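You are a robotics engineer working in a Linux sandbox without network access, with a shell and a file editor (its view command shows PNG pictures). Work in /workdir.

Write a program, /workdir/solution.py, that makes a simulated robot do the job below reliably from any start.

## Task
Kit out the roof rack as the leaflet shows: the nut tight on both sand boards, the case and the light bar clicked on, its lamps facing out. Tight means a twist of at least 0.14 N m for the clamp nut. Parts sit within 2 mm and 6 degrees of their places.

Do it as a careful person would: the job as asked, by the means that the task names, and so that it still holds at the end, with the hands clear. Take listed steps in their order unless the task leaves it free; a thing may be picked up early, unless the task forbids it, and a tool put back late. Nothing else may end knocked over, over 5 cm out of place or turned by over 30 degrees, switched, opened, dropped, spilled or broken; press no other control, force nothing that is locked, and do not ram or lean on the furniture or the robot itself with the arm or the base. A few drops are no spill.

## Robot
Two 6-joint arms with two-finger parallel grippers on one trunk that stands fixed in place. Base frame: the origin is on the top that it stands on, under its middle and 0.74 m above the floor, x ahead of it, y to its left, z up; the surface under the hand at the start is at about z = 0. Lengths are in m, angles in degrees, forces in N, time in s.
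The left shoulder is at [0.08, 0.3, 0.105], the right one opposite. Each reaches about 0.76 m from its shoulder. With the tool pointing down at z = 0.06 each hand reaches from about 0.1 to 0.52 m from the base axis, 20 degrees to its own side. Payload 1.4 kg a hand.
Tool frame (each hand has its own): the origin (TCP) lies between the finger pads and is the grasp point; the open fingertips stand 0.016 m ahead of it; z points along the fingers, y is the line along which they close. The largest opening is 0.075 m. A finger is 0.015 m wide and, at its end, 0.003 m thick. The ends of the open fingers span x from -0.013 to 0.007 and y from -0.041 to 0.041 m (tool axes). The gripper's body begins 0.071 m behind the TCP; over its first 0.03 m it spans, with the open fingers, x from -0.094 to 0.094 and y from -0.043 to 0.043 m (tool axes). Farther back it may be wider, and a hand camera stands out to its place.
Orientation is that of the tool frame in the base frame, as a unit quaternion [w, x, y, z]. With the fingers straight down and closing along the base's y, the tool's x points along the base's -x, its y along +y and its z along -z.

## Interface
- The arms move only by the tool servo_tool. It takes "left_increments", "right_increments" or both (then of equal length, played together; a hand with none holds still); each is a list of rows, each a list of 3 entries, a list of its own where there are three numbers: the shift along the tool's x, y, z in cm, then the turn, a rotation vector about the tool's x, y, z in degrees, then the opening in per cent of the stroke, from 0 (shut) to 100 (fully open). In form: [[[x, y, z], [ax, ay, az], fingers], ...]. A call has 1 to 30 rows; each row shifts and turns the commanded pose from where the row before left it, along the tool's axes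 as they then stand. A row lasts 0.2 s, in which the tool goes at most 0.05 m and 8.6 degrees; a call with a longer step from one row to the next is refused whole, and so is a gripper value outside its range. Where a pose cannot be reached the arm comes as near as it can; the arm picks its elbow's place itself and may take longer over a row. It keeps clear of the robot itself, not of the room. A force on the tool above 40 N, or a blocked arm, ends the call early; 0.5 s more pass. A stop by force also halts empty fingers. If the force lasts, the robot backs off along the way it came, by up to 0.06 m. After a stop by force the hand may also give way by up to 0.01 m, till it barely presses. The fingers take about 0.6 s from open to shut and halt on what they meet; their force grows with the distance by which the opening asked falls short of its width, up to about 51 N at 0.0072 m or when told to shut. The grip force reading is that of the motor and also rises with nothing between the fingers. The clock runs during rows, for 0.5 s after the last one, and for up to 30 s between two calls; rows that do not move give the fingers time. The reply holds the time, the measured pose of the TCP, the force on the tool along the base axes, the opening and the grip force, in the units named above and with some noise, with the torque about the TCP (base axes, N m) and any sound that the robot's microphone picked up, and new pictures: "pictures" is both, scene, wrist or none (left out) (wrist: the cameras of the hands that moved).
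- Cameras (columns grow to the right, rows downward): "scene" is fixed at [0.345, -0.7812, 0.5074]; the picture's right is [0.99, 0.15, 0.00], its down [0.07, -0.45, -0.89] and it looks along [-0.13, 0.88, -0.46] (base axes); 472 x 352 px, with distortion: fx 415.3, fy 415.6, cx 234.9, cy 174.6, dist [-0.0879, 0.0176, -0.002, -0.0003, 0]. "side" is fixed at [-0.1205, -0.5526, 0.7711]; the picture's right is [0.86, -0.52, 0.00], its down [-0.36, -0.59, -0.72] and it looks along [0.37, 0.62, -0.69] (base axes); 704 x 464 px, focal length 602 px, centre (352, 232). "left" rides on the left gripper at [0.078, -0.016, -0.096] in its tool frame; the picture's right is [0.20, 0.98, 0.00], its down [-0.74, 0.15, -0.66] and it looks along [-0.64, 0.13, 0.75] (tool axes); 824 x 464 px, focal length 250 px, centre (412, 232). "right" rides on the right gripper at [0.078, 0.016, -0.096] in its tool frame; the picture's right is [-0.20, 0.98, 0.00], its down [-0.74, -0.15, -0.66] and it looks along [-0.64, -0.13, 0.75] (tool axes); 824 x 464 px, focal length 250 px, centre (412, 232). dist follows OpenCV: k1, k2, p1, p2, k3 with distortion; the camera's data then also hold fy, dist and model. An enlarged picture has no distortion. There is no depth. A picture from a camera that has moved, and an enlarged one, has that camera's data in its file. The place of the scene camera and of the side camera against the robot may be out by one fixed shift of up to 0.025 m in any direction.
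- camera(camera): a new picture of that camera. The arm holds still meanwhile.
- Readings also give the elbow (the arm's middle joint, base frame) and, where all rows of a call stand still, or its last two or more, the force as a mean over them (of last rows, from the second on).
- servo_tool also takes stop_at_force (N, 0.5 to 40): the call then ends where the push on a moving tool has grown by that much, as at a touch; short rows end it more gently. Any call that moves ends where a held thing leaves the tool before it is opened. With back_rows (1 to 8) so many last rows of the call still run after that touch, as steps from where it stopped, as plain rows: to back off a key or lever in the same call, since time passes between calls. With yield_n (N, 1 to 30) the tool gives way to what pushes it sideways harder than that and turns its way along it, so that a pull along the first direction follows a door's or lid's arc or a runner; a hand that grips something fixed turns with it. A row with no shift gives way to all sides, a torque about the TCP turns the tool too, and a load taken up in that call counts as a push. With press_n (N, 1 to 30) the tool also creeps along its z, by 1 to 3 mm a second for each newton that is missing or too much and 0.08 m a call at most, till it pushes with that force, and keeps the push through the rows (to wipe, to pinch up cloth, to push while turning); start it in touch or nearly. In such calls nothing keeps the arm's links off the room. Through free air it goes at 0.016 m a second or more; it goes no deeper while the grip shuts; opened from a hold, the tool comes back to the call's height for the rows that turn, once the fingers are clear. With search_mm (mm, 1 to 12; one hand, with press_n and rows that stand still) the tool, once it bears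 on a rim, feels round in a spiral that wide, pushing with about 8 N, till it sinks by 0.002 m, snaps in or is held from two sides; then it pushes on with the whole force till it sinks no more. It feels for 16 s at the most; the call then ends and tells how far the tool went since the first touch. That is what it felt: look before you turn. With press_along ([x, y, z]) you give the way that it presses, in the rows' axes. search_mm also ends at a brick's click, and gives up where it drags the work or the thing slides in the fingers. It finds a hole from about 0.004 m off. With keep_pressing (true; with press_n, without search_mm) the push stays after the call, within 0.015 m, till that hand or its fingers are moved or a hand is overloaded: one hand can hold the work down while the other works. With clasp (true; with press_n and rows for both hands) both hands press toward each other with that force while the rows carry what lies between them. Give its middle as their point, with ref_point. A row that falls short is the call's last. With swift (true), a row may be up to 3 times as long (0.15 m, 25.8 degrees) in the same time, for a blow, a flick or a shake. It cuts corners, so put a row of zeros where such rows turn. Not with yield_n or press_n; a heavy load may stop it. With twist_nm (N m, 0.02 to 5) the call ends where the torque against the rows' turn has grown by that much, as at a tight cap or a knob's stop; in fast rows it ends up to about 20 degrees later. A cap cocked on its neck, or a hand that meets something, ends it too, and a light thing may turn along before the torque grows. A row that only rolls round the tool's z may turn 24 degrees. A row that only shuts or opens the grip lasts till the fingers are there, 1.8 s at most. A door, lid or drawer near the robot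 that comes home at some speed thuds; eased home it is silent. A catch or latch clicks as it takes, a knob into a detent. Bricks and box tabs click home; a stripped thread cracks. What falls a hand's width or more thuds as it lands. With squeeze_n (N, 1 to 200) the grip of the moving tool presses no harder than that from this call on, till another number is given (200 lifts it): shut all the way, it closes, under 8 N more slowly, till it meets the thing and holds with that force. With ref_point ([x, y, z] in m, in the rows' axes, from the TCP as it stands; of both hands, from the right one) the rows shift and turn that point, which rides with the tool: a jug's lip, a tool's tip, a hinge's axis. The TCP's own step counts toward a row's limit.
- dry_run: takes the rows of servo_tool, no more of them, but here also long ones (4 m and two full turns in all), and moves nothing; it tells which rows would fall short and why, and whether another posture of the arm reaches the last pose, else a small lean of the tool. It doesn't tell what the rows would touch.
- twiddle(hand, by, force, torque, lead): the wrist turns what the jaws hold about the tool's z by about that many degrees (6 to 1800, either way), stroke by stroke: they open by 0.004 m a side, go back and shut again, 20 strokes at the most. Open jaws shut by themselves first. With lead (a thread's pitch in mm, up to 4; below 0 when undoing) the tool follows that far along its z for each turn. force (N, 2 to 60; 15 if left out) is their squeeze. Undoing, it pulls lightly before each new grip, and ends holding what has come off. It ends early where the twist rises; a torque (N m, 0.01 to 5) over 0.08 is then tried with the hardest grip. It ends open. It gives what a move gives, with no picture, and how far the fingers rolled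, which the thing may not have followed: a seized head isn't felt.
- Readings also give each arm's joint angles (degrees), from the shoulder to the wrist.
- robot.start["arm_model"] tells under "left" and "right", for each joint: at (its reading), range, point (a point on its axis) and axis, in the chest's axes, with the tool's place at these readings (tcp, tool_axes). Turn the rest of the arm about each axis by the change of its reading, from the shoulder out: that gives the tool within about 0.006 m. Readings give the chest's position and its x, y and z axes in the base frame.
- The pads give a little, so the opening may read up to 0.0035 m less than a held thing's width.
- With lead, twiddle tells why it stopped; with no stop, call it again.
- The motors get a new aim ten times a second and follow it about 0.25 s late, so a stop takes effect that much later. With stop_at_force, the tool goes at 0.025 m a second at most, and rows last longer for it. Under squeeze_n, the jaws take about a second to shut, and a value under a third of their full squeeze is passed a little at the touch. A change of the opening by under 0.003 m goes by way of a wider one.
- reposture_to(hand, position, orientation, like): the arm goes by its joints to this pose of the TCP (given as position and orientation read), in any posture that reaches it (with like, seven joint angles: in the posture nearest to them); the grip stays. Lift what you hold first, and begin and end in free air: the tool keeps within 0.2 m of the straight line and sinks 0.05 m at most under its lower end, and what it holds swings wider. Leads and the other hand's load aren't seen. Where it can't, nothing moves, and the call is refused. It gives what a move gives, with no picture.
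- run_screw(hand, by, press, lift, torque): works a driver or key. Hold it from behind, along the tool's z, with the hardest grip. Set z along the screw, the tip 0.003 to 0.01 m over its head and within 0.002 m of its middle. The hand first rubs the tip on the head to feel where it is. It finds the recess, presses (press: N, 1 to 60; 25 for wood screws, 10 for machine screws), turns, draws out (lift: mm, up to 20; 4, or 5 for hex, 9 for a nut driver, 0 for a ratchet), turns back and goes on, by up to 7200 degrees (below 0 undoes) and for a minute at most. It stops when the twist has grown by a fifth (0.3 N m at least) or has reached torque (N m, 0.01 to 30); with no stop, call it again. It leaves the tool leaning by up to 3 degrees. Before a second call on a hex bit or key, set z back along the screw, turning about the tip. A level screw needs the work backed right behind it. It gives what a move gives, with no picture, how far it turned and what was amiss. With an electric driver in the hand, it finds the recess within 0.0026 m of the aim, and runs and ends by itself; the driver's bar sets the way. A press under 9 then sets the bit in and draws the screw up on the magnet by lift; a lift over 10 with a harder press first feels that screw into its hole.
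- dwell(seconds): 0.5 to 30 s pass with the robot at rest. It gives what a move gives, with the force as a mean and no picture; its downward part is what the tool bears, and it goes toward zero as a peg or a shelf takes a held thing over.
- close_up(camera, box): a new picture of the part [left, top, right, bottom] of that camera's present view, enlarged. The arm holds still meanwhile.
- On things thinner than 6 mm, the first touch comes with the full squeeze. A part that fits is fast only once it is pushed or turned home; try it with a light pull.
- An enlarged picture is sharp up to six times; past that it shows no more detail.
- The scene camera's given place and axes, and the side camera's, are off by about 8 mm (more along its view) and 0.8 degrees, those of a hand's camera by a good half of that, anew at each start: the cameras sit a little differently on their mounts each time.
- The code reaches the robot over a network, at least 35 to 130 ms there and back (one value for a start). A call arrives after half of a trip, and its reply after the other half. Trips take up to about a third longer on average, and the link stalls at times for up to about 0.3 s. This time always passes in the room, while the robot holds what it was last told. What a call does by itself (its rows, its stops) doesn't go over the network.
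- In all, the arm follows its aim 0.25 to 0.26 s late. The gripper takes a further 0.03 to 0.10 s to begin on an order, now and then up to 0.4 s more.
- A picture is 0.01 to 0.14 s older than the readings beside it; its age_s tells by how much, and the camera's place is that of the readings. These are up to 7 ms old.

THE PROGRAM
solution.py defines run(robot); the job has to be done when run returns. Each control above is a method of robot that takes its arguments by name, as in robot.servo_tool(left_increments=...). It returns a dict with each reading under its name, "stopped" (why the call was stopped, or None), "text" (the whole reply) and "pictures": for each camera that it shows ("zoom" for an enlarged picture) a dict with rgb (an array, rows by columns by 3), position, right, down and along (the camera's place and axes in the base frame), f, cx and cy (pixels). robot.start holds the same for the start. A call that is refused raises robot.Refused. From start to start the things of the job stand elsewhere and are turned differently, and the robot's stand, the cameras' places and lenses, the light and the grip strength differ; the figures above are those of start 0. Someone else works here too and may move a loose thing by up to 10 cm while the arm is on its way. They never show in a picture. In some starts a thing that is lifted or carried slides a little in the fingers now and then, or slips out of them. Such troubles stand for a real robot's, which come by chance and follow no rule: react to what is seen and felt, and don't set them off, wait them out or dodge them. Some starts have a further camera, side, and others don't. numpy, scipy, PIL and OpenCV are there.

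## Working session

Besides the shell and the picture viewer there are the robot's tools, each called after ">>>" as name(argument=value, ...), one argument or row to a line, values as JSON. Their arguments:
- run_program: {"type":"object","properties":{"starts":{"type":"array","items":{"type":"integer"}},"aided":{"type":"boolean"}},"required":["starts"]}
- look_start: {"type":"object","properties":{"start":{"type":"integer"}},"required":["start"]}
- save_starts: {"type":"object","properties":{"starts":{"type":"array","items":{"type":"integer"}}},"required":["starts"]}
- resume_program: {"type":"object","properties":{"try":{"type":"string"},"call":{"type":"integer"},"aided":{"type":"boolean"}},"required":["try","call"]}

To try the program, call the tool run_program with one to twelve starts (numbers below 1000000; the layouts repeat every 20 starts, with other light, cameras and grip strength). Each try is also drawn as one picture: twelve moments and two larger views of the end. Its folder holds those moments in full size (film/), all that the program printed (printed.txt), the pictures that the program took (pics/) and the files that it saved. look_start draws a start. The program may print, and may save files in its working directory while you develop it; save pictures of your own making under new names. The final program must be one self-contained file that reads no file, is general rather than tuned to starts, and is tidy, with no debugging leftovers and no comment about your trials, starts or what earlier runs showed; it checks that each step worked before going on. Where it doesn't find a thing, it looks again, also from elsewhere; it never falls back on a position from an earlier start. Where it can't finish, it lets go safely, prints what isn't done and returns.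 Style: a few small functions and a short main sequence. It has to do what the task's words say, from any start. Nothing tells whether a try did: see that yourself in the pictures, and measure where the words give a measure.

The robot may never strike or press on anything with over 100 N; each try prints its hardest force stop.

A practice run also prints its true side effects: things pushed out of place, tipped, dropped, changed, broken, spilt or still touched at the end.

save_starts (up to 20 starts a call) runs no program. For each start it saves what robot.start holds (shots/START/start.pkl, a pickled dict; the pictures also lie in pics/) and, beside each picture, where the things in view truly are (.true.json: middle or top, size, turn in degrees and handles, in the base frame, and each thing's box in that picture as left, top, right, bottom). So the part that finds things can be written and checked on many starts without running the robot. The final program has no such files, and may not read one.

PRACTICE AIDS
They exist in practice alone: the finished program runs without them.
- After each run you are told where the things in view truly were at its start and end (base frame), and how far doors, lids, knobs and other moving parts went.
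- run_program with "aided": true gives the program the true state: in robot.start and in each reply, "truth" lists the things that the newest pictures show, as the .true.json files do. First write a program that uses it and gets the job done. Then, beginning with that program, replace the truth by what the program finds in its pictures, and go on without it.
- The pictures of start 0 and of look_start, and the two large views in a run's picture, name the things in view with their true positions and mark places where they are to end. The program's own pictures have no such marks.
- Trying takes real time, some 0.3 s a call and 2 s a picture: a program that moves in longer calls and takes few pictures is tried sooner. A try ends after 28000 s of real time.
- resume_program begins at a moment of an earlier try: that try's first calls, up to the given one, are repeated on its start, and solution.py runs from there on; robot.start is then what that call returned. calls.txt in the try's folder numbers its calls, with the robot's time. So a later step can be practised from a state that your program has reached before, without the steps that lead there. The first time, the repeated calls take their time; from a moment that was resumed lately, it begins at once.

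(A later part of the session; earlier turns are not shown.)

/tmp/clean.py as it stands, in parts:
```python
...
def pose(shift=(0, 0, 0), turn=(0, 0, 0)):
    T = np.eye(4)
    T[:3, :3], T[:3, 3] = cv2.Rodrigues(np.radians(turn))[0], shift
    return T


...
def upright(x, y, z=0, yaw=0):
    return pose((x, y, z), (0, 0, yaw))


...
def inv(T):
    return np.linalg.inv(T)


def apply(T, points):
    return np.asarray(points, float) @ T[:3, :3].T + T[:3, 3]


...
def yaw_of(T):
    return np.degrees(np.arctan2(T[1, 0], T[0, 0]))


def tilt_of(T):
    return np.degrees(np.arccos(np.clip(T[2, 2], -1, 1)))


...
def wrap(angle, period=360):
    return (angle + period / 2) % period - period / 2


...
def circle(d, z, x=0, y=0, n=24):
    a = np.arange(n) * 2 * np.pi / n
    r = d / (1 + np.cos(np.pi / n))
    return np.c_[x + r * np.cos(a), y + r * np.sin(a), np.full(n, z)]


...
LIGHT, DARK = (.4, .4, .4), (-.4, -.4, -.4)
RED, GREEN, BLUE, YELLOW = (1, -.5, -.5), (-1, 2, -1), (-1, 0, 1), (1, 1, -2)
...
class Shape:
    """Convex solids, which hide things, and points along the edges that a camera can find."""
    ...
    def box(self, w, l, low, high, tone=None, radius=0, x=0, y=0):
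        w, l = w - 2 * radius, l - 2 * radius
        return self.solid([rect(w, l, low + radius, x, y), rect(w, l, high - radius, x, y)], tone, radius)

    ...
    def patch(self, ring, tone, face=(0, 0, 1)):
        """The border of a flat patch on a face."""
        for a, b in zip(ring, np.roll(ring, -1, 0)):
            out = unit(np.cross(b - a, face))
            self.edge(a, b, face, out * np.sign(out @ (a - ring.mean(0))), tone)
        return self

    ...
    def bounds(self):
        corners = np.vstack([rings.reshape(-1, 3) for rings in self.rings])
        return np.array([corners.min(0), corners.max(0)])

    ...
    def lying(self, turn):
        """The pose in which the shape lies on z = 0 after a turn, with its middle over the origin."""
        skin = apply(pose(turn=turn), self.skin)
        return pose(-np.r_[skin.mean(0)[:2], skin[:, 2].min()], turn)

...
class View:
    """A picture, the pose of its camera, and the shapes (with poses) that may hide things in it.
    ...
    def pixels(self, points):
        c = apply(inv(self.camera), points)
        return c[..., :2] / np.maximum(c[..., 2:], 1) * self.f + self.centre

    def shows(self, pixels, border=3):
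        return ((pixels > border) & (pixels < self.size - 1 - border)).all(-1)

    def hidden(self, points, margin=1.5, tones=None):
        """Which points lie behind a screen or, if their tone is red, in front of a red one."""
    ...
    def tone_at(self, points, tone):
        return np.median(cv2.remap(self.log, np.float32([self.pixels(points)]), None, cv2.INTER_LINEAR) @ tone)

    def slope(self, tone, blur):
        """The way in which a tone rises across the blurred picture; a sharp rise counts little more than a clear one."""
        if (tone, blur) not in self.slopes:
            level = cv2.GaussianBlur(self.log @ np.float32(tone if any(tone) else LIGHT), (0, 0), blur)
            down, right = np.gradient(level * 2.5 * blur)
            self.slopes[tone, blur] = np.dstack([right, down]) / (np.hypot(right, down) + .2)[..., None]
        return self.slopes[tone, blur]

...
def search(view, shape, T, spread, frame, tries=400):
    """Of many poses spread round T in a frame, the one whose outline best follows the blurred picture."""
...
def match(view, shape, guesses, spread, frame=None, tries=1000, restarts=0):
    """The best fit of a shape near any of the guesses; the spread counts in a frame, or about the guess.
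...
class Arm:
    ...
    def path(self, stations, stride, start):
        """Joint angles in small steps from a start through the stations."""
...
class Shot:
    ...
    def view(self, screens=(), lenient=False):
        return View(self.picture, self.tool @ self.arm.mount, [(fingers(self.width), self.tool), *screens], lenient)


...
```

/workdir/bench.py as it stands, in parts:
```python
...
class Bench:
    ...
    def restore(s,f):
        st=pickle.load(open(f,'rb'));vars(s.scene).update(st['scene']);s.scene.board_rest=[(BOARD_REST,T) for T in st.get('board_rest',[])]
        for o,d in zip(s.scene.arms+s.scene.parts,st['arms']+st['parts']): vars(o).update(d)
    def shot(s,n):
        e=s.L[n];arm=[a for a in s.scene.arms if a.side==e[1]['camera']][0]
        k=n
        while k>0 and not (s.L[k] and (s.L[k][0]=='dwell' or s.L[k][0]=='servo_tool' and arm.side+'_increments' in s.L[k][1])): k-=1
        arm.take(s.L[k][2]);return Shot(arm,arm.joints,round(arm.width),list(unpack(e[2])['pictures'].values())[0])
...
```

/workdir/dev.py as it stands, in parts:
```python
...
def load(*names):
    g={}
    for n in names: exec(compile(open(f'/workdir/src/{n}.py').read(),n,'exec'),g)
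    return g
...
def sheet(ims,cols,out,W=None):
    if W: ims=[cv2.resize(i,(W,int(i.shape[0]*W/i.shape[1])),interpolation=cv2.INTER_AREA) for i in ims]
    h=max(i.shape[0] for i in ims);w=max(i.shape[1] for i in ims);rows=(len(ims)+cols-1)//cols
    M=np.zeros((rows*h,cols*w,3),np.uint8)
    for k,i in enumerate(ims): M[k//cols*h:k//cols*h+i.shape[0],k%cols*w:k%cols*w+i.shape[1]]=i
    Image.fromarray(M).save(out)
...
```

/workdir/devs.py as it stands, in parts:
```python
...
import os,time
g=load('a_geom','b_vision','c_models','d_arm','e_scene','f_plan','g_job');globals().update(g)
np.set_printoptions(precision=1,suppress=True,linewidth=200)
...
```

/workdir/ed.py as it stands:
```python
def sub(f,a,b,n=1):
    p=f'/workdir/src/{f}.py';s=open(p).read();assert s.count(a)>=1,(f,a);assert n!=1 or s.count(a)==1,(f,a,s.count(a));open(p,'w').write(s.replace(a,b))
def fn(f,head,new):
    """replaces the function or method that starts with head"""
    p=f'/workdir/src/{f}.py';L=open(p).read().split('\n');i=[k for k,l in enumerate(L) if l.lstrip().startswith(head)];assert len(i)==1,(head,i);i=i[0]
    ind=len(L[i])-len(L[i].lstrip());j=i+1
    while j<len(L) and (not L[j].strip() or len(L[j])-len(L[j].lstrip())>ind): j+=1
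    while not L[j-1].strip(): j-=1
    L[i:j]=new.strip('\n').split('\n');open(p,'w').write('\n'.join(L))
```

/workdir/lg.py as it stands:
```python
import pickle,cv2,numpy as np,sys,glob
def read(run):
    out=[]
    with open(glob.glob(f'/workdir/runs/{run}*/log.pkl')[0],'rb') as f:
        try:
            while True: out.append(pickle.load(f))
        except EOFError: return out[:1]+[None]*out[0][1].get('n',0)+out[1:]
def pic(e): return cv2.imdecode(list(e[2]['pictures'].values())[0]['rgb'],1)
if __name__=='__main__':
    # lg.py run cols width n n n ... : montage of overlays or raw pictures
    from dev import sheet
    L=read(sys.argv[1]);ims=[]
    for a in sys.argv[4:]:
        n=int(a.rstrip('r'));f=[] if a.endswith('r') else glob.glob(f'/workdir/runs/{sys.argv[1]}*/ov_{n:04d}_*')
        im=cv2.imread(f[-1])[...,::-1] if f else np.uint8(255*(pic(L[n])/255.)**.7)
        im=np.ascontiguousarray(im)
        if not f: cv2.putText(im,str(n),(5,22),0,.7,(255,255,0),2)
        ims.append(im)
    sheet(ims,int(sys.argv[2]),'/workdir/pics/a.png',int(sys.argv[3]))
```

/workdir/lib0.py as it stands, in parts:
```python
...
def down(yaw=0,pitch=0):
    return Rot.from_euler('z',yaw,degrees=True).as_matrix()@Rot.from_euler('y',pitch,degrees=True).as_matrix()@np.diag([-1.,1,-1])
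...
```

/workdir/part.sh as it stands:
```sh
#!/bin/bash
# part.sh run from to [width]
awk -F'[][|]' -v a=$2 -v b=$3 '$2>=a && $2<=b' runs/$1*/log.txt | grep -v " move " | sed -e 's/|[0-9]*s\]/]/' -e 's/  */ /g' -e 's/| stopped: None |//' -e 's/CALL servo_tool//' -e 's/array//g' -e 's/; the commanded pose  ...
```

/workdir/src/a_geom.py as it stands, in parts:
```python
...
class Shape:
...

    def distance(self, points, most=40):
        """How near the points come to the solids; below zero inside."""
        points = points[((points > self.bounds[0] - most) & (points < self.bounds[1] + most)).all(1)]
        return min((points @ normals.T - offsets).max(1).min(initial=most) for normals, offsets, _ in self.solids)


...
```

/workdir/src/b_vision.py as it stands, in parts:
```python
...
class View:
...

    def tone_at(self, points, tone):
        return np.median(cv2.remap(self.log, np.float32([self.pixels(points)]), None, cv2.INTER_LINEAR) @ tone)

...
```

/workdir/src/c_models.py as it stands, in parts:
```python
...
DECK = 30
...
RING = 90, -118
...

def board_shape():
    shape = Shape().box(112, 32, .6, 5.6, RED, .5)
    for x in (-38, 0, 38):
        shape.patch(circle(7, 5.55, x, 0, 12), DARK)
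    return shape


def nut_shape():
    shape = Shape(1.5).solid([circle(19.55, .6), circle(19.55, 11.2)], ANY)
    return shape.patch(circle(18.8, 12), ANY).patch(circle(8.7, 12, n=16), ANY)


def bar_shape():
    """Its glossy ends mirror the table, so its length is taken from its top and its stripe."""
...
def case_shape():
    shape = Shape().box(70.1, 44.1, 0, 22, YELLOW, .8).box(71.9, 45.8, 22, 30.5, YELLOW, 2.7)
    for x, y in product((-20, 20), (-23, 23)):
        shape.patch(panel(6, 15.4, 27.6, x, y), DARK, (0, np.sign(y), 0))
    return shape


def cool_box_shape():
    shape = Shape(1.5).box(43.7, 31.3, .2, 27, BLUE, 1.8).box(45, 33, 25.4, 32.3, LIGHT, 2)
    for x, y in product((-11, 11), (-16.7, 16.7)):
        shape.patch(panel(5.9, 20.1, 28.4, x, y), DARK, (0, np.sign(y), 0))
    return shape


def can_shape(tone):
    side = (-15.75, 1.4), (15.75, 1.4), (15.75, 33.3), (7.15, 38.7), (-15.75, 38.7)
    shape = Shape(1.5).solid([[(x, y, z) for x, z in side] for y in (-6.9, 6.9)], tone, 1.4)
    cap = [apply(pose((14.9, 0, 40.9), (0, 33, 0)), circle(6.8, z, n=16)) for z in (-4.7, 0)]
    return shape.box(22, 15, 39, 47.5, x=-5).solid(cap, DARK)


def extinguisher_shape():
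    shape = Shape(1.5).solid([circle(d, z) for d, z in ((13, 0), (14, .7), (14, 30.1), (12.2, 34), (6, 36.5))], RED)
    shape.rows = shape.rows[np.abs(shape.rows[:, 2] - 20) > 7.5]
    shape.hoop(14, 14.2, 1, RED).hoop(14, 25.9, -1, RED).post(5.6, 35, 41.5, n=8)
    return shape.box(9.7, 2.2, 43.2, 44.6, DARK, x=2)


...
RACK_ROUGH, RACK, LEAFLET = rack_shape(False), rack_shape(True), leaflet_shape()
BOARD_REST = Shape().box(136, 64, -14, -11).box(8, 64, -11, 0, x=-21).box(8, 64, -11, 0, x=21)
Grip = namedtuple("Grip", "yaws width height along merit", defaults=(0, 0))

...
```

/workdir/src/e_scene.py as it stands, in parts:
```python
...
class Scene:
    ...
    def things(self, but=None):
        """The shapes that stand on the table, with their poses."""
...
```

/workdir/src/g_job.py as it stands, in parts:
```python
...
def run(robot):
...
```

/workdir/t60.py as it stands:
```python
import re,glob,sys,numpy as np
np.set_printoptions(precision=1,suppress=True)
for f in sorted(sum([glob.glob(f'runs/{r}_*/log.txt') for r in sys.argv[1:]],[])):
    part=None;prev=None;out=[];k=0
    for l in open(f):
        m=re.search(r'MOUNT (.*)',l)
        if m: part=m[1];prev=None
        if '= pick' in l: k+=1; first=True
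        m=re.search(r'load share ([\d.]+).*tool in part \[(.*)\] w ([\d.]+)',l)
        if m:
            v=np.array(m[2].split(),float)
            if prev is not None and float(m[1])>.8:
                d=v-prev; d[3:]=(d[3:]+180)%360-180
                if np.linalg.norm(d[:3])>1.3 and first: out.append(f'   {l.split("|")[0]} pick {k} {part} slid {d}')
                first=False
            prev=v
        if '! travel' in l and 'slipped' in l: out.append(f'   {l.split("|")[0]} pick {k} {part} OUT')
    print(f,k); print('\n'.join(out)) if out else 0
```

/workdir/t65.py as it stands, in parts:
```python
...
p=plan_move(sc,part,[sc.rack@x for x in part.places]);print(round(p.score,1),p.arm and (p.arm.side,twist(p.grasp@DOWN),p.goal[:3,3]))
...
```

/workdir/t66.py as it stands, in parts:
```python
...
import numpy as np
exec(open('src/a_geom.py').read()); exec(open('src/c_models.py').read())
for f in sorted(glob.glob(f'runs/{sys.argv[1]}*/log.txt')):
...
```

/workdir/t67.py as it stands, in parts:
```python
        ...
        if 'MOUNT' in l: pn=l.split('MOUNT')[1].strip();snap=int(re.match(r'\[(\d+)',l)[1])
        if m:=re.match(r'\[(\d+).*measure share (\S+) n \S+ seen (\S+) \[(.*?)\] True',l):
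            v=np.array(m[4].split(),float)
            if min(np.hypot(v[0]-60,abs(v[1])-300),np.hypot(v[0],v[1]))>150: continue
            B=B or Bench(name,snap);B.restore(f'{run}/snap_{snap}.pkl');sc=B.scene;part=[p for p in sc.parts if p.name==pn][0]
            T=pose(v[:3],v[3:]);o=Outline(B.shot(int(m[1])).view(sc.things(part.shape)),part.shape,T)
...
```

View /workdir/pics/a.png

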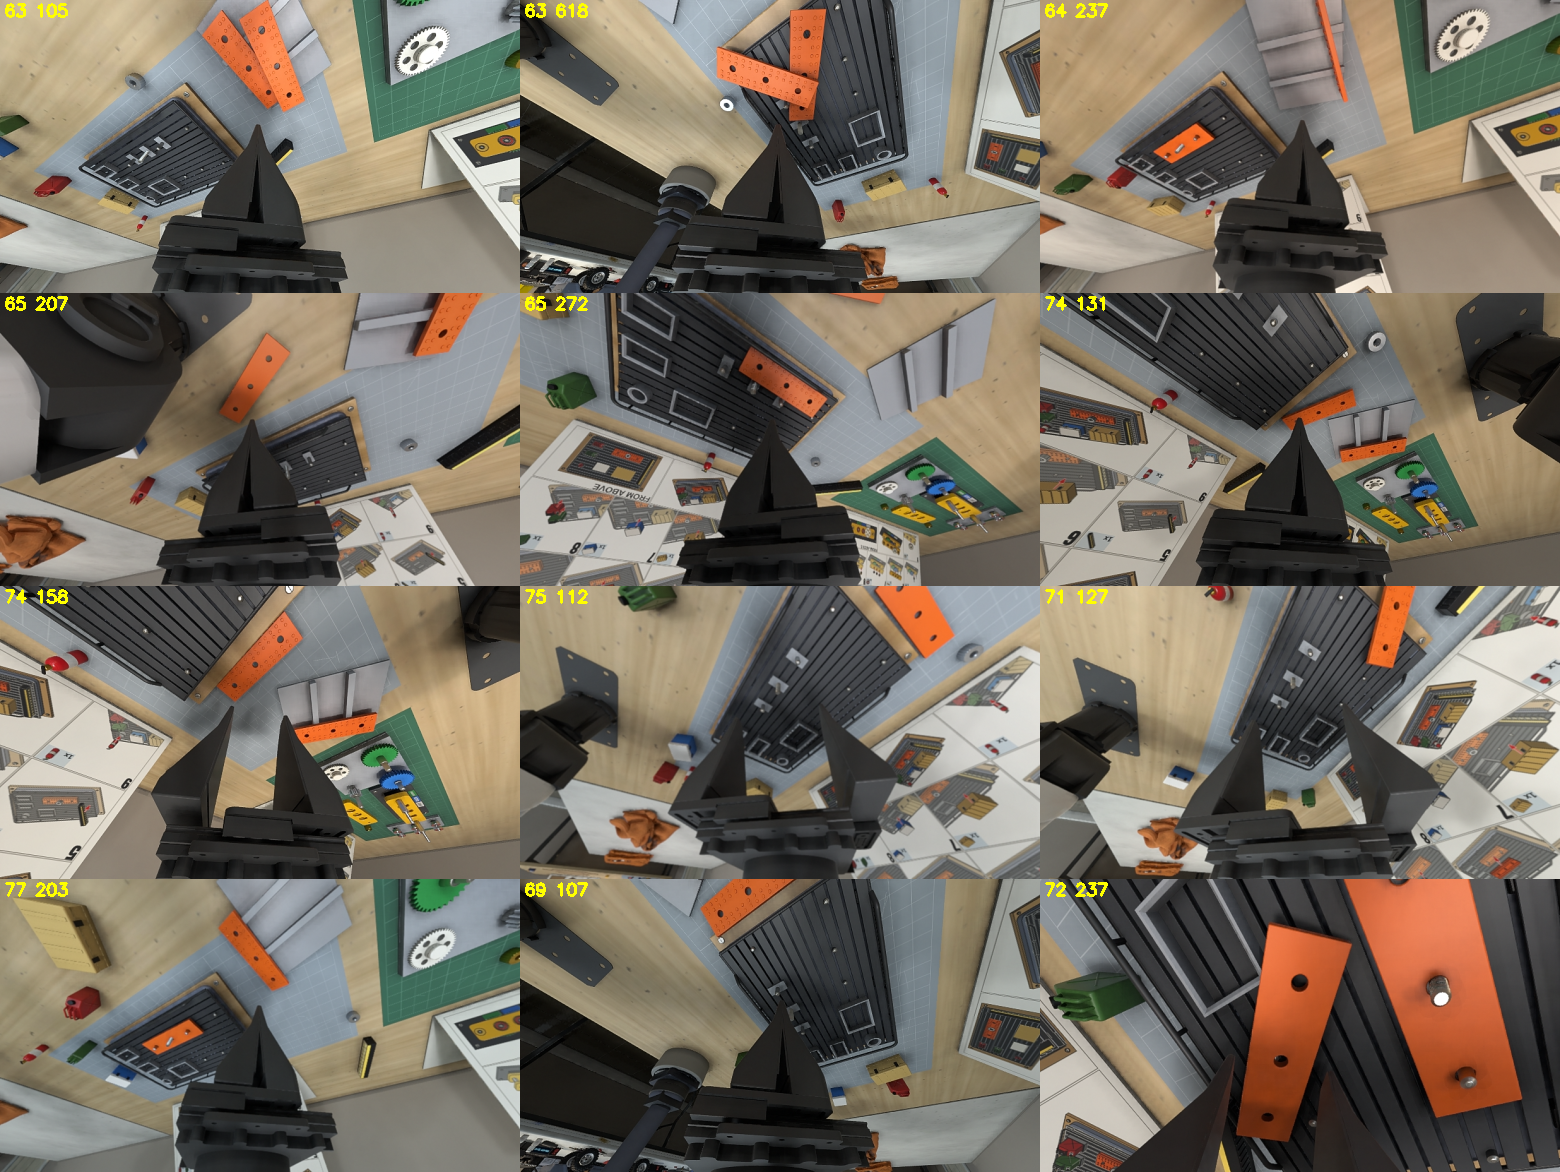

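```bash
cd /workdir; ./part.sh 030_start65 298 360 130 | grep -v "off\b\|FOUND\|dwell\|inspect\|MOUNT\|rack share" ; ./part.sh 030_start74 139 156 130 | grep -v "FOUND\|dwell"; python3 - <<'E'
import lg,cv2,numpy as np,glob
def pic(run,n):
    f=[]
    while not f: f=glob.glob(f'runs/{run}/ov_{n:04d}_*');n-=1
    im=cv2.imread(f[-1]);im=cv2.resize(im,(520,293),interpolation=cv2.INTER_AREA);cv2.putText(im,f'{run[9:]}',(4,286),0,.55,(0,255,255),2);return im
T=[pic('030_start'+r,n) for r,n in (('65',303),('65',312),('65',316),('65',334),('65',339),('65',356),('74',133),('74',143),('74',152))]
cv2.imwrite('pics/a.png',np.vstack([np.hstack(T[i:i+3]) for i in range(0,9,3)]))
E
```

```text
[298] DROPPED second sand board [ 264.9 -215.6 50.5]
[298] ! travel drop second sand board
[298] ! seat drop second sand board
[303] measure share 0.80 n 76 seen 0.61 [ 268.4 -228.3 31.6 -5.9 -5.5 88.6] True
[305] PLAN second sand board [ 270. -227.4 32.4 -6. -5.9 88.6] 20.0 ('right', ([21.2, 0. , 17.8, 0. , 12. , 0. ]), ([ 290.9, -262.
[308] measure share 0.91 n 116 seen 0.77 [ 268.8 -227.8 31.3 -8.3 -9.6 88.4] True
[311] measure share 1.00 n 110 seen 0.66 [ 268.8 -227.8 31. -8.4 -9.9 88.5] True
[313]  {'squeeze_n': 30} t 560.4 [([0.2601, -0.2096, 0.0442], [-1.3, 1.5, 1.4], -0.06, -42.8)]  stops so far: 2, the hardest at 42
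[316] load share 0.92 n 123 seen 0.82 tool in part [21.2 1.4 17.5 0.9 12.4 1.4] w 35.2
[316] = pick 
[317]  {} t 565.9 [([0.2795, -0.2385, 0.1626], [-2.6, -0.6, -1.7], -0.01, -57.2)]  right hand out of reach, approached as far as t
[317] ! travel the second sand board slipped out of the fingers
[317] ! seat the second sand board slipped out of the fingers
[322] measure share 0.92 n 117 seen 0.76 [ 268.8 -226.5 31.7 -9.1 -9.5 88.5] True
[324] PLAN second sand board [ 270.1 -226.5 32.4 -9.7 -9.2 88.5] 19.0 ('right', ([-19. , 0. , 17.2, 0. , -0. , 0. ]), ([ 290.9, -2
[327] measure share 0.99 n 93 seen 0.67 [ 269.2 -226.1 31.6 -8.9 -9.8 88.7] True
[330] measure share 0.98 n 90 seen 0.67 [ 269.5 -226.9 31.6 -8.7 -9.9 88.4] True
[334] measure share 0.98 n 89 seen 0.67 [ 269.4 -227. 31.4 -8.8 -9.9 88.5] True
[336]  {'squeeze_n': 30} t 597.8 [([0.2607, -0.2469, 0.0436], [-0.9, 0.6, 3.5], 0.14, -59.7)]  stops so far: 2, the hardest at 42 
[339] load share 0.97 n 72 seen 0.56 tool in part [-18.4 1. 16.3 0.3 -0.1 0.8] w 33.3
[339] = pick 
[340] ! travel the second sand board slipped out of the fingers
[340] ! seat the second sand board slipped out of the fingers
[345] measure share 1.00 n 105 seen 0.69 [ 269.7 -227.8 31.6 -9.2 -9.7 88.7] True
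[347] PLAN second sand board [ 270.5 -227.4 32.2 -9.6 -9.6 88.8] 8.3 ('right', ([28.7, 0. , 19.6, 0. , 43. , 0. ]), ([ 290.9, -262
[351] measure share 0.98 n 104 seen 0.67 [ 268.3 -229.5 32.1 -9.4 -9.4 88.9] True
[355] measure share 1.00 n 124 seen 0.77 [ 268.5 -229.5 32.4 -9.4 -9.3 88.8] True
[357]  {'squeeze_n': 30} t 643.2 [([0.2582, -0.2069, 0.0456], [0.3, 2.2, 1.9], 0.06, -22.2)]  stops so far: 2, the hardest at 42 N
[359] ! pick the fingers missed the second sand board
[143] measure share 1.00 n 170 seen 0.99 [276.9 194.9 2.6 4.5 21.2 161.3] True
[143] = inspect left
[143] PLAN first sand board [276.9 194.9 2.6 4.5 21.2 161.3] 17.7 ('left', ([ 0. , -0. , 17.2, 0. , -0. , 180. ]), ([240.2, 37.5, 
[147] measure share 0.99 n 144 seen 1.00 [275.7 196.4 1.2 3.5 19.6 161.9] True
[147] off [ -3.2 -1.5 -13.1 0.9 0.2 1.3]
[150] measure share 1.00 n 142 seen 1.00 [275.7 196.5 1.3 3.5 20. 161.8] True
[150] off [-0.9 -0.8 0.5 -0.2 0. -0.4]
[152]  {'squeeze_n': 30} t 262.4 [([0.2781, 0.1953, 0.0224], [-0.2, 0.4, 3.7], 0.0, -0.4)]  
[155] ! pick the fingers missed the first sand board
[155] #### MOUNT first sand board
```

View /workdir/pics/a.png

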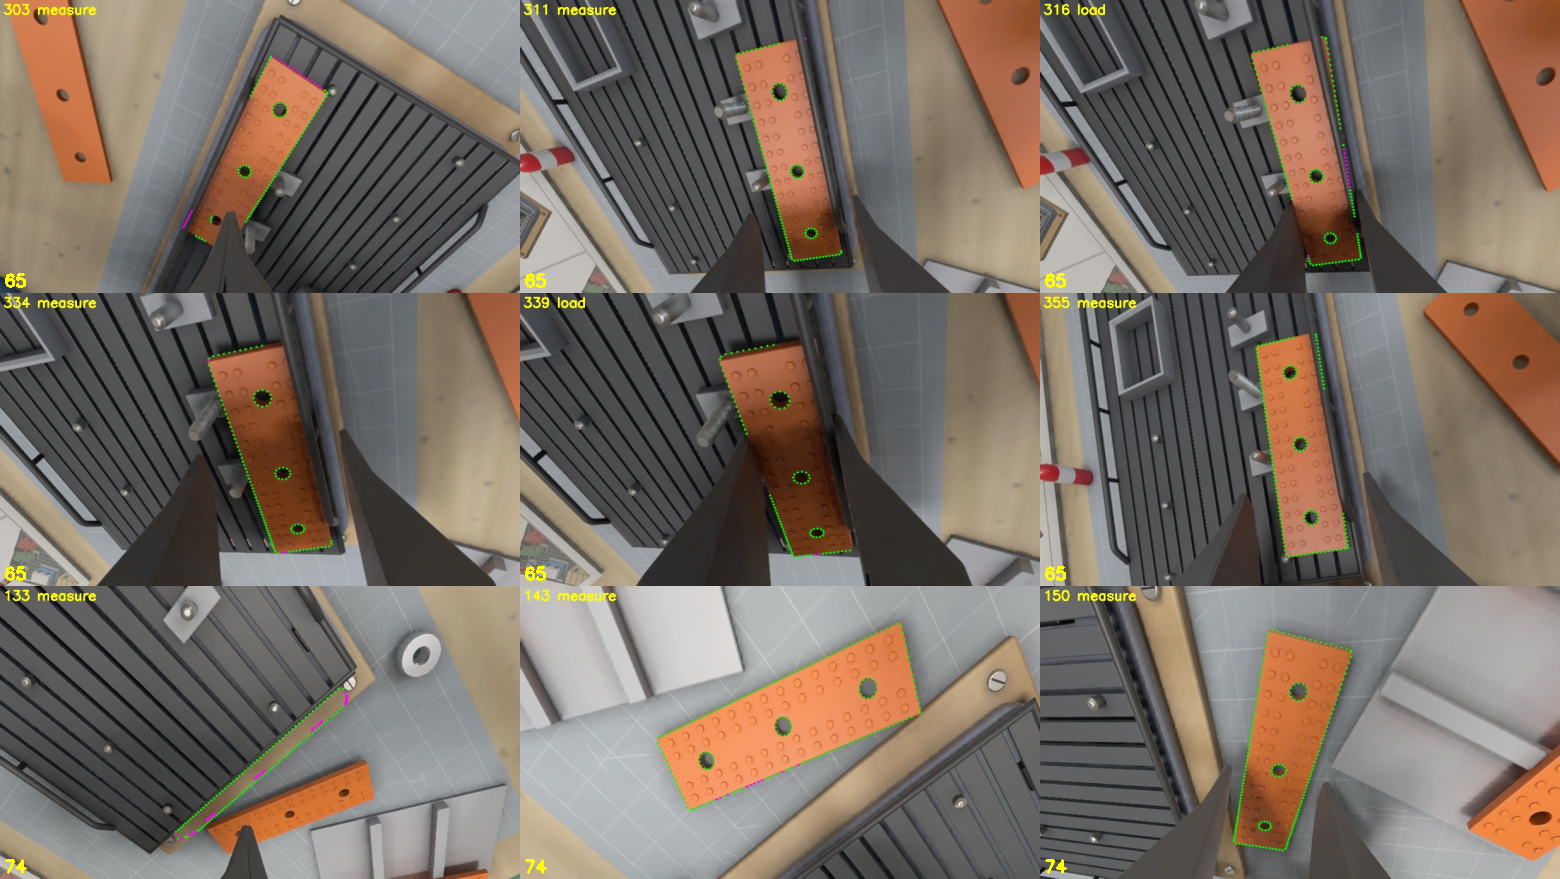

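```bash
cd /workdir; python3 t60.py 021 023 026 028 029 030 2>&1 | grep "slid\|OUT" | sed -e 's/^ *\[[0-9]* //' | awk '{$1=$1};1' | cut -c1-70 | sort -k3,4 | column -c 200 | head -50
cat > t69.py <<'E'
from bench import *
import re,os
out=[]
for run in sorted(glob.glob('runs/030*')+glob.glob('runs/029*')):
    name=os.path.basename(run);B=None;prev=None
    lines=open(run+'/log.txt').readlines()
    for i,l in enumerate(lines):
        if 'MOUNT' in l: pn=l.split('MOUNT')[1].strip();snap=int(re.match(r'\[(\d+)',l)[1])
        if (m:=re.match(r'\[(\d+).*measure share (\S+) n \S+ seen (\S+) \[(.*?)\] True',l)) and any('= inspect' in x for x in lines[i+1:i+4]):
            v=np.array(m[4].split(),float);n=int(m[1])
            B=B or Bench(name,snap);B.restore(f'{run}/snap_{snap}.pkl');sc=B.scene;part=[p for p in sc.parts if p.name==pn][0]
            tr=[t for t in B.L[n][2].get('truth') or () if t['name']=='sand board' and np.hypot(*(np.array(t['centre'][:2])*1000-v[:2]))<14 and abs(wrap(t['yaw']-yaw_of(pose(v[:3],v[3:])),180))<8]
            if not tr: continue
            tilt=max(tr,key=lambda t:t['centre'][2])['tilt']
            sh=B.shot(n);out.append((name,n,tilt,sh.picture,sh.tool@sh.arm.mount,sh.tool,sh.width,pose(v[:3],v[3:])))
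pickle.dump(out,open('faces.pkl','wb'));print(len(out),sum(o[2]>90 for o in out))
ims=[]
grid=np.stack(np.broadcast_arrays(*np.ogrid[-56:56:.25,-16:16:.25],5.8),-1)
for name,n,tilt,pic,cam,tool,w,T in out[::4][:30]:
    v=View(pic,cam);im=cv2.remap(v.rgb,np.float32(v.pixels(apply(T,grid))),None,cv2.INTER_LINEAR).transpose(1,0,2)
    im=np.ascontiguousarray(np.uint8(im));cv2.putText(im,f'{name[9:]} {n} {tilt}',(3,70),0,.4,(0,0,0));ims.append(im)
sheet(ims,3,'pics/a.png',448)
E
python3 t69.py
```

```text
99 28bash: column: command not found
```

View /workdir/pics/a.png

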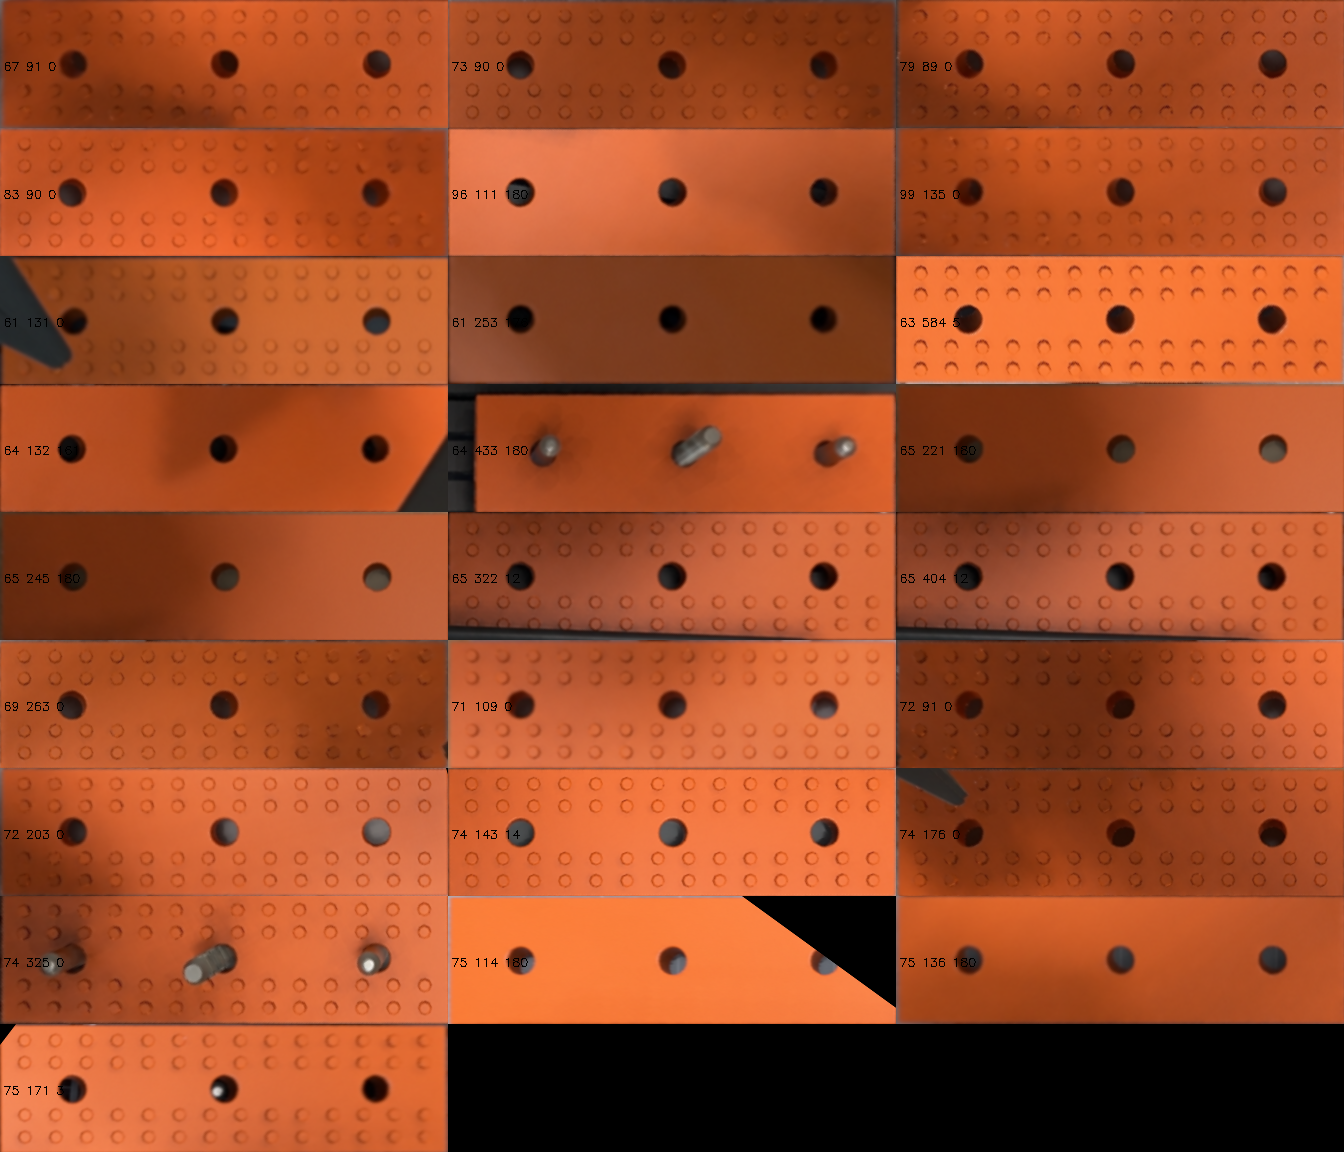

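```bash
cd /workdir; cat > t70.py <<'E'
from bench import *
out=pickle.load(open('faces.pkl','rb'))
def rims(ys,dx=0): return np.vstack([circle(3.2,5.7,x+dx,y,8) for x in np.linspace(-50,50,14) for y in ys])
A,Bk=rims((-12,-6.5,6.5,12)),np.vstack([circle(3.2,5.7,x,0,8) for x in (-50,-27,-23,-19,-15,-11,11,15,19,23,27,50)])
R=[]
for name,n,tilt,pic,cam,tool,w,T in out:
    v=View(pic,cam);s=np.linalg.norm(v.slope(LIGHT,1),axis=2)
    f=lambda P:np.median(cv2.remap(s,np.float32([v.pixels(apply(T,P))]),None,cv2.INTER_LINEAR))
    R.append((tilt>90,f(A),f(Bk),f(A)/f(Bk),name,n))
for up in (0,1):
    r=np.array([x[1:4] for x in R if x[0]==up]);print(up,len(r),np.percentile(r,[0,5,50,95,100],axis=0).T.round(3).tolist())
print(sorted([(round(x[3],2),round(x[1],3),x[4],x[5]) for x in R if not x[0]])[:5]);print(sorted([(round(x[3],2),round(x[1],3),x[4],x[5]) for x in R if x[0]])[-5:])
E
python3 t70.py;  python3 t60.py 021 023 026 028 029 030 2>&1 | grep "slid" | python3 -c "
import sys,re,collections
d=collections.defaultdict(list)
for l in sys.stdin:
    m=re.search(r'pick \d+ (.*) slid \[(.*)\]',l)
    if m: d[m[1].split()[-1]].append(float(m[2].split()[2]))
for k,v in d.items(): print(k,sorted(v))"
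```

```text
0 71 [[0.246, 0.271, 0.368, 0.48, 0.65], [0.018, 0.02, 0.053, 0.072, 0.084], [3.777, 4.572, 6.837, 23.513, 32.49]]
1 28 [[0.014, 0.018, 0.046, 0.063, 0.071], [0.015, 0.02, 0.045, 0.077, 0.088], [0.649, 0.768, 1.011, 1.148, 1.431]]
[(np.float32(3.78), np.float32(0.253), '030_start71', 261), (np.float32(3.81), np.float32(0.293), '030_start61', 109), (np.float32(3.99), np.float32(0.337), '029_start87', 90), (np.float32(4.49), np.float32(0.347), '029_start67', 134), (np.float32(4.65), np.float32(0.331), '030_start65', 251)]
[(np.float32(1.09), np.float32(0.046), '030_start65', 209), (np.float32(1.09), np.float32(0.055), '030_start64', 132), (np.float32(1.13), np.float32(0.031), '030_start61', 235), (np.float32(1.16), np.float32(0.05), '030_start65', 233), (np.float32(1.43), np.float32(0.056), '030_start64', 340)]
board [0.6, 1.4, 1.9, 1.9, 2.4, 2.5, 3.2, 3.4, 3.6, 3.9, 4.1, 4.2, 4.4, 5.9, 6.3]
bar [0.6, 1.7, 3.0, 3.0, 3.9, 4.3]
case [-1.0, 2.3]
extinguisher [-1.3, -1.1, 1.6, 2.0]
box [-3.8, -1.0, -1.0, 2.5, 3.3]
can [-1.3, -1.3, -1.3, -0.9, -0.6, 0.2, 0.7, 1.2, 1.5, 1.9, 7.1]
```

```bash
cd /workdir; python3 - <<'E'
import lg,cv2,numpy as np,glob,re,os
T=[]
for run in sorted(glob.glob('runs/028*')):
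    name=os.path.basename(run);L=None;on=False;k=0
    for l in open(run+'/log.txt'):
        if 'MOUNT' in l: on='light bar' in l
        if on and 'measure share' in l and k<1:
            L=L or lg.read(name);n=int(re.match(r'\[(\d+)',l)[1]);k+=1
            im=np.uint8(255*(lg.pic(L[n])/255.)**.6)[...,::-1];T.append(cv2.resize(im,(520,293),interpolation=cv2.INTER_AREA))
print(len(T));T=T[:9]
cv2.imwrite('pics/a.png',np.vstack([np.hstack(T[i:i+3]) for i in range(0,9,3)]))
E
```

```text
9
```

View /workdir/pics/a.png

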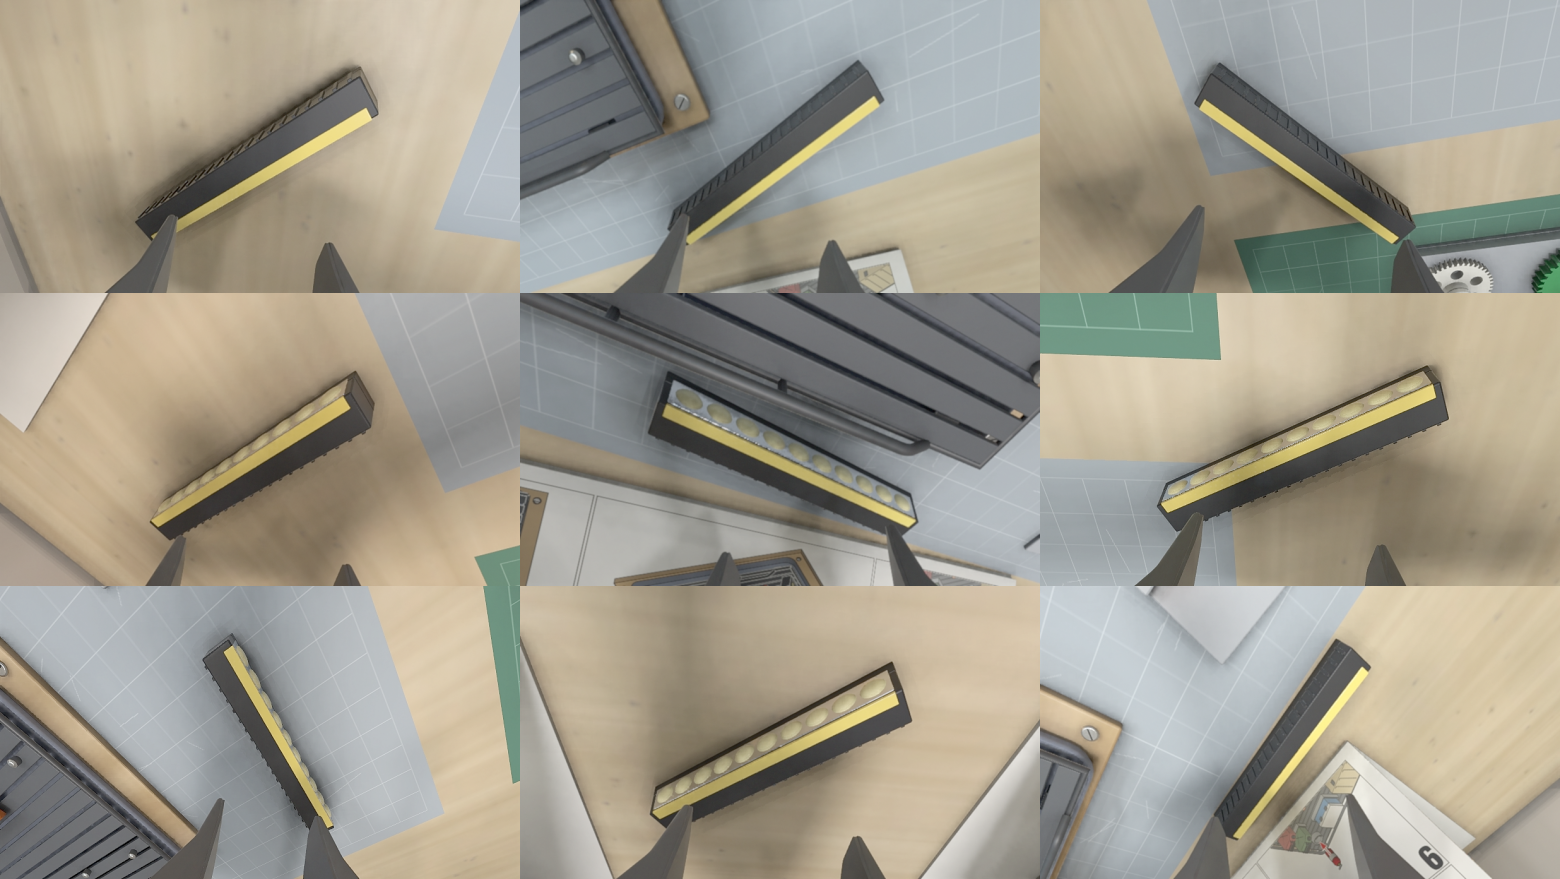

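```bash
cd /workdir; cat > t71.py <<'E'
from bench import *
import re,os
out=pickle.load(open('faces.pkl','rb'))
A=np.vstack([circle(3.2,5.7,x,y,8) for x in np.linspace(-50,50,14) for y in (-12,-6.5,6.5,12)])
r=[View(pic,cam).tone_at(apply(T,A),RED) for name,n,tilt,pic,cam,tool,w,T in out];print('boards',np.round(np.sort(r)[[0,1,2,3,10,50,-1]].astype(float),2).tolist())
P=[];Tb=[];far=[]
for run in sorted(glob.glob('runs/030*')+glob.glob('runs/029*')):
    name=os.path.basename(run);snap=min(int(re.search(r'snap_(\d+)',f)[1]) for f in glob.glob(run+'/snap_*.pkl'));B=Bench(name,snap);sc=B.scene;p=[];t=[];f=[]
    for n in range(2,snap,3):
        if B.L[n][0]=='camera':
            v=B.shot(n).view(sc.things(RACK))
            for pts,o in ((apply(sc.rack,[(x,118,8) for x in range(-20,100,5)]),p),(np.array([(x,y,0.) for x in range(120,170,10) for y in range(-100,100,20)]),t),(apply(sc.parts[0].pose,A),f)):
                if v.shows(v.pixels(pts)).all() and (o is f and not B.shot(n).view().hidden(pts).any() or not v.hidden(pts).any()): o.append(v.tone_at(pts,RED))
    print(name,'plate',round(float(max(p,default=0)),2),'table',round(float(max(t,default=0)),2),'board far',round(float(min(f,default=9)),2))
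E
python3 t71.py
```

```text
boards [0.68, 0.87, 0.88, 0.91, 0.97, 1.13, 1.29]
029_start67 plate 0.0 table 0.0 board far 1.0
029_start70 plate 0.34 table 0.2 board far 0.91
029_start73 plate 0.0 table 0.0 board far 9.0
029_start78 plate 0.32 table 0.0 board far 0.94
029_start79 plate 0.01 table 0.24 board far 0.79
029_start81 plate 0.36 table 0.0 board far 1.13
029_start83 plate -0.05 table 0.19 board far 0.91
029_start86 plate 0.44 table 0.3 board far 1.09
029_start87 plate 0.0 table 0.0 board far 1.0
029_start96 plate 0.38 table 0.0 board far 0.87
029_start98 plate 0.32 table 0.0 board far 0.73
029_start99 plate 0.4 table 0.24 board far 1.0
030_start61 plate 0.39 table 0.0 board far 1.13
030_start62 plate 0.32 table -0.14 board far 0.99
030_start63 plate 0.35 table 0.2 board far 0.98
030_start64 plate -0.01 table 0.24 board far 1.11
030_start65 plate 0.39 table 0.0 board far 1.0
030_start66 plate 0.0 table 0.0 board far 9.0
030_start69 plate 0.0 table 0.0 board far 9.0
030_start71 plate -0.01 table 0.21 board far 1.02
030_start72 plate 0.38 table 0.25 board far 0.84
030_start74 plate 0.4 table 0.0 board far 1.02
030_start75 plate -0.02 table 0.0 board far 1.07
030_start77 plate 0.27 table 0.0 board far 0.29
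```

```bash
cd /workdir; cp -r src old/src_030; python3 - <<'E'
from ed import *
# geometry
fn('a_geom','def distance','''
    def distances(self, points, most=40):
        """How near the points come to each of the solids; below zero inside."""
        points = points[((points > self.bounds[0] - most) & (points < self.bounds[1] + most)).all(1)]
        return [(points @ normals.T - offsets).max(1).min(initial=most) for normals, offsets, _ in self.solids]

    def distance(self, points):
        return min(self.distances(points))
''')
# vision
fn('b_vision','def tone_at','''
    def median(self, levels, points):
        return np.median(cv2.remap(levels, np.float32([self.pixels(points)]), None, cv2.INTER_LINEAR))

    def relief(self, points):
        """How much the brightness changes at the points."""
        return self.median(np.linalg.norm(self.slope(LIGHT, 1), axis=2), points)
''')
# models
fn('c_models','def board_shape','''
def board_shape():
    shape = Shape().box(112, 32, .6, 5.6, RED, .5)
    for x, (z, side) in product((-38, 0, 38), ((5.55, 1), (.65, -1))):
        shape.patch(circle(7, z, x, 0, 12), DARK, (0, 0, side))
    return shape
''')
s=open('src/c_models.py').read()
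i=s.index('Grip = namedtuple');s=s[:i]+'''Grip = namedtuple("Grip", "yaws width height along merit roll", defaults=(0, 0, 0))
ANY_WAY, SIDES, ENDS = range(0, 360, 30), (0, 180), (90, 270)


class Part:
    """A part of the kit. In its own frame it stands on z = 0 with its length along x.

    place: its pose on the rack; turns: the yaws at which it looks the same; entry: how far above its place it
    meets its mount; grips: the ways to hold it, with the height of the fingertips and their place along it;
    squeeze: the force to hold it with; thread: how far above its place it rests before it is screwed down."""

    def __init__(self, name, shape, tones, place, turns, entry, grips, squeeze=30, clicks=False, thread=0):
        self.name, self.shape, self.tones, self.place, self.turns = name, shape, tones, upright(*place), turns
        self.entry, self.grips, self.squeeze, self.clicks, self.thread = entry, grips, squeeze, clicks, thread
        self.size, self.over = np.ptp(shape.bounds, axis=0), shape.bounds[1, 2] - grips[0].height + 7
        self.doubts = (0,) if len(turns) > 1 else (0, 180) if self.size[0] > 25 else range(0, 360, 15)
        self.stands, self.upended = [np.eye(4)], []
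        self.sides = [shape.lying((turn, 0, 0)) for turn in (90, -90) if self.size[2] > .9 * self.size[1]]
        self.pose, self.done, self.fallen = None, False, False
        self.mistaken, self.used, self.looks, self.searches, self.misses = [], [], 0, 0, 0

    @property
    def places(self):
        return [self.place @ upright(0, 0, 0, turn) for turn in self.turns]

    @property
    def rests(self):
        """The ways in which it may lie: once it may have fallen, also on its sides."""
        return self.stands + self.sides if self.fallen else self.stands

    @property
    def leans(self):
        """The angles at which the hand may lean against its z."""
        steep = (60, 75, 90, 105, 120) if tilt_of(self.pose) > 30 else ()
        return 0, 12, 22, 30, 34, 38, 43, 46, *steep

    @property
    def summit(self):
        """A pose over its middle, as high as it reaches."""
        skin = apply(self.pose, self.shape.skin)
        return upright(*skin.mean(0)[:2], skin[:, 2].max())

    def confirmed(self, view, at):
        """The pose of a fitting outline, if what lies within it is the part; else None."""
        return at


class Board(Part):
    """A sand board: it lies on a rest at first, and its studded face belongs on top."""

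    STUDS = np.vstack([circle(3.2, 5.7, x, y, 8) for x in np.linspace(-50, 50, 14) for y in (-12, -6.5, 6.5, 12)])
    OVER = pose((0, 0, 6.2), (180, 0, 0))

    def __init__(self, name, z):
        shallow = [Grip(SIDES, 31.7, 1.5, x, -abs(x) / 10, roll) for x in (0, -19, 19, -45, 45) for roll in (0, 180)]
        super().__init__(name, board_shape(), [RED], (0, 0, z, 90), SIDES, 57 - z, [Grip(SIDES, 31.7, -3, 0, 10), *shallow])
        self.stands, self.sides = [upright(0, 0, 14), np.eye(4)], [self.shape.lying((90, 0, 0))]
        self.upended = [pose((-56, 0, 0), (0, -65, 0)) @ upright(56, 0, 0, turn) for turn in SIDES]

    def confirmed(self, view, at):
        if not self.fallen:
            return at
        at = at if apply(inv(at), view.camera[:3, 3])[2] > 0 else at @ self.OVER
        if view.median(view.log @ np.float32(RED), apply(at, self.STUDS)) > .55:
            return at if view.relief(apply(at, self.STUDS)) > .14 else at @ self.OVER
        return None


class Nut(Part):
    """The clamp nut: a grey ring."""

    def __init__(self):
        super().__init__("clamp nut", nut_shape(), [], (0, 0, 46, 0), ANY_WAY, 11, [Grip(ANY_WAY, 19.5, 3)], thread=5.5)

    def confirmed(self, view, at):
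        return at if view.median(view.log @ np.float32(YELLOW), apply(at, circle(14, 12))) < .9 else None


def kit():
    """The parts in the leaflet's order."""
    can_grips = [Grip(SIDES, 16.6, 20), Grip(ENDS, 34.3, 20, merit=-1), Grip(ENDS, 34.3, 28, merit=-2)]
    return [
        Board("first sand board", 34), Board("second sand board", 40), Nut(),
        Part("light bar", bar_shape(), [YELLOW, DARK], (42.1, 91.9, DECK, 0), (0,), 5, [Grip(SIDES, 16, 9)], 30, True),
        Part("cargo case", case_shape(), [YELLOW], (77.8, 25.2, DECK, 90), SIDES, 5, [Grip(SIDES, 45.8, 13)], 14, True),
        Part("cool box", cool_box_shape(), [BLUE, LIGHT], (78, -56, DECK, 90), SIDES, 10,
             [Grip(SIDES, 33, 16), Grip(ENDS, 45, 16, merit=-1)], 14),
        Part("green jerry can", can_shape(GREEN), [GREEN], (36, -114, DECK, 90), (0,), 10, can_grips, 20),
        Part("red jerry can", can_shape(RED), [RED], (-8, -114, DECK, 90), (0,), 10, can_grips, 20),
        Part("extinguisher", extinguisher_shape(), [RED], (*RING, DECK, -90), (0,), 12, [Grip(ANY_WAY, 14, 18)], 20)]
'''
open('src/c_models.py','w').write(s)
E
grep -n "distance(.*,.*most\|tone_at" src/*.py; grep -n "def things" -A8 src/e_scene.py
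```

```text
src/e_scene.py:99:        grey = part.tones or view.tone_at(apply(fit.pose, circle(14, 12)), YELLOW) < .9
15:    def things(self, but=None):
16-        """The shapes that stand on the table, with their poses."""
17-        things = [(part.shape, part.pose) for part in self.parts if part.pose is not None]
18-        things += [(BOARD_REST, board.pose) for board in self.parts[:2]
19-                   if board.pose is not None and 4 < board.pose[2, 3] < 22 and tilt_of(board.pose) < 5]
20-        things += [(LEAFLET, T) for T in self.leaflets] + [(TRUNK, np.eye(4))]
21-        things += [(RACK, self.rack)] if self.rack is not None else []
22-        return [thing for thing in things if thing[0] is not but]
23-
```

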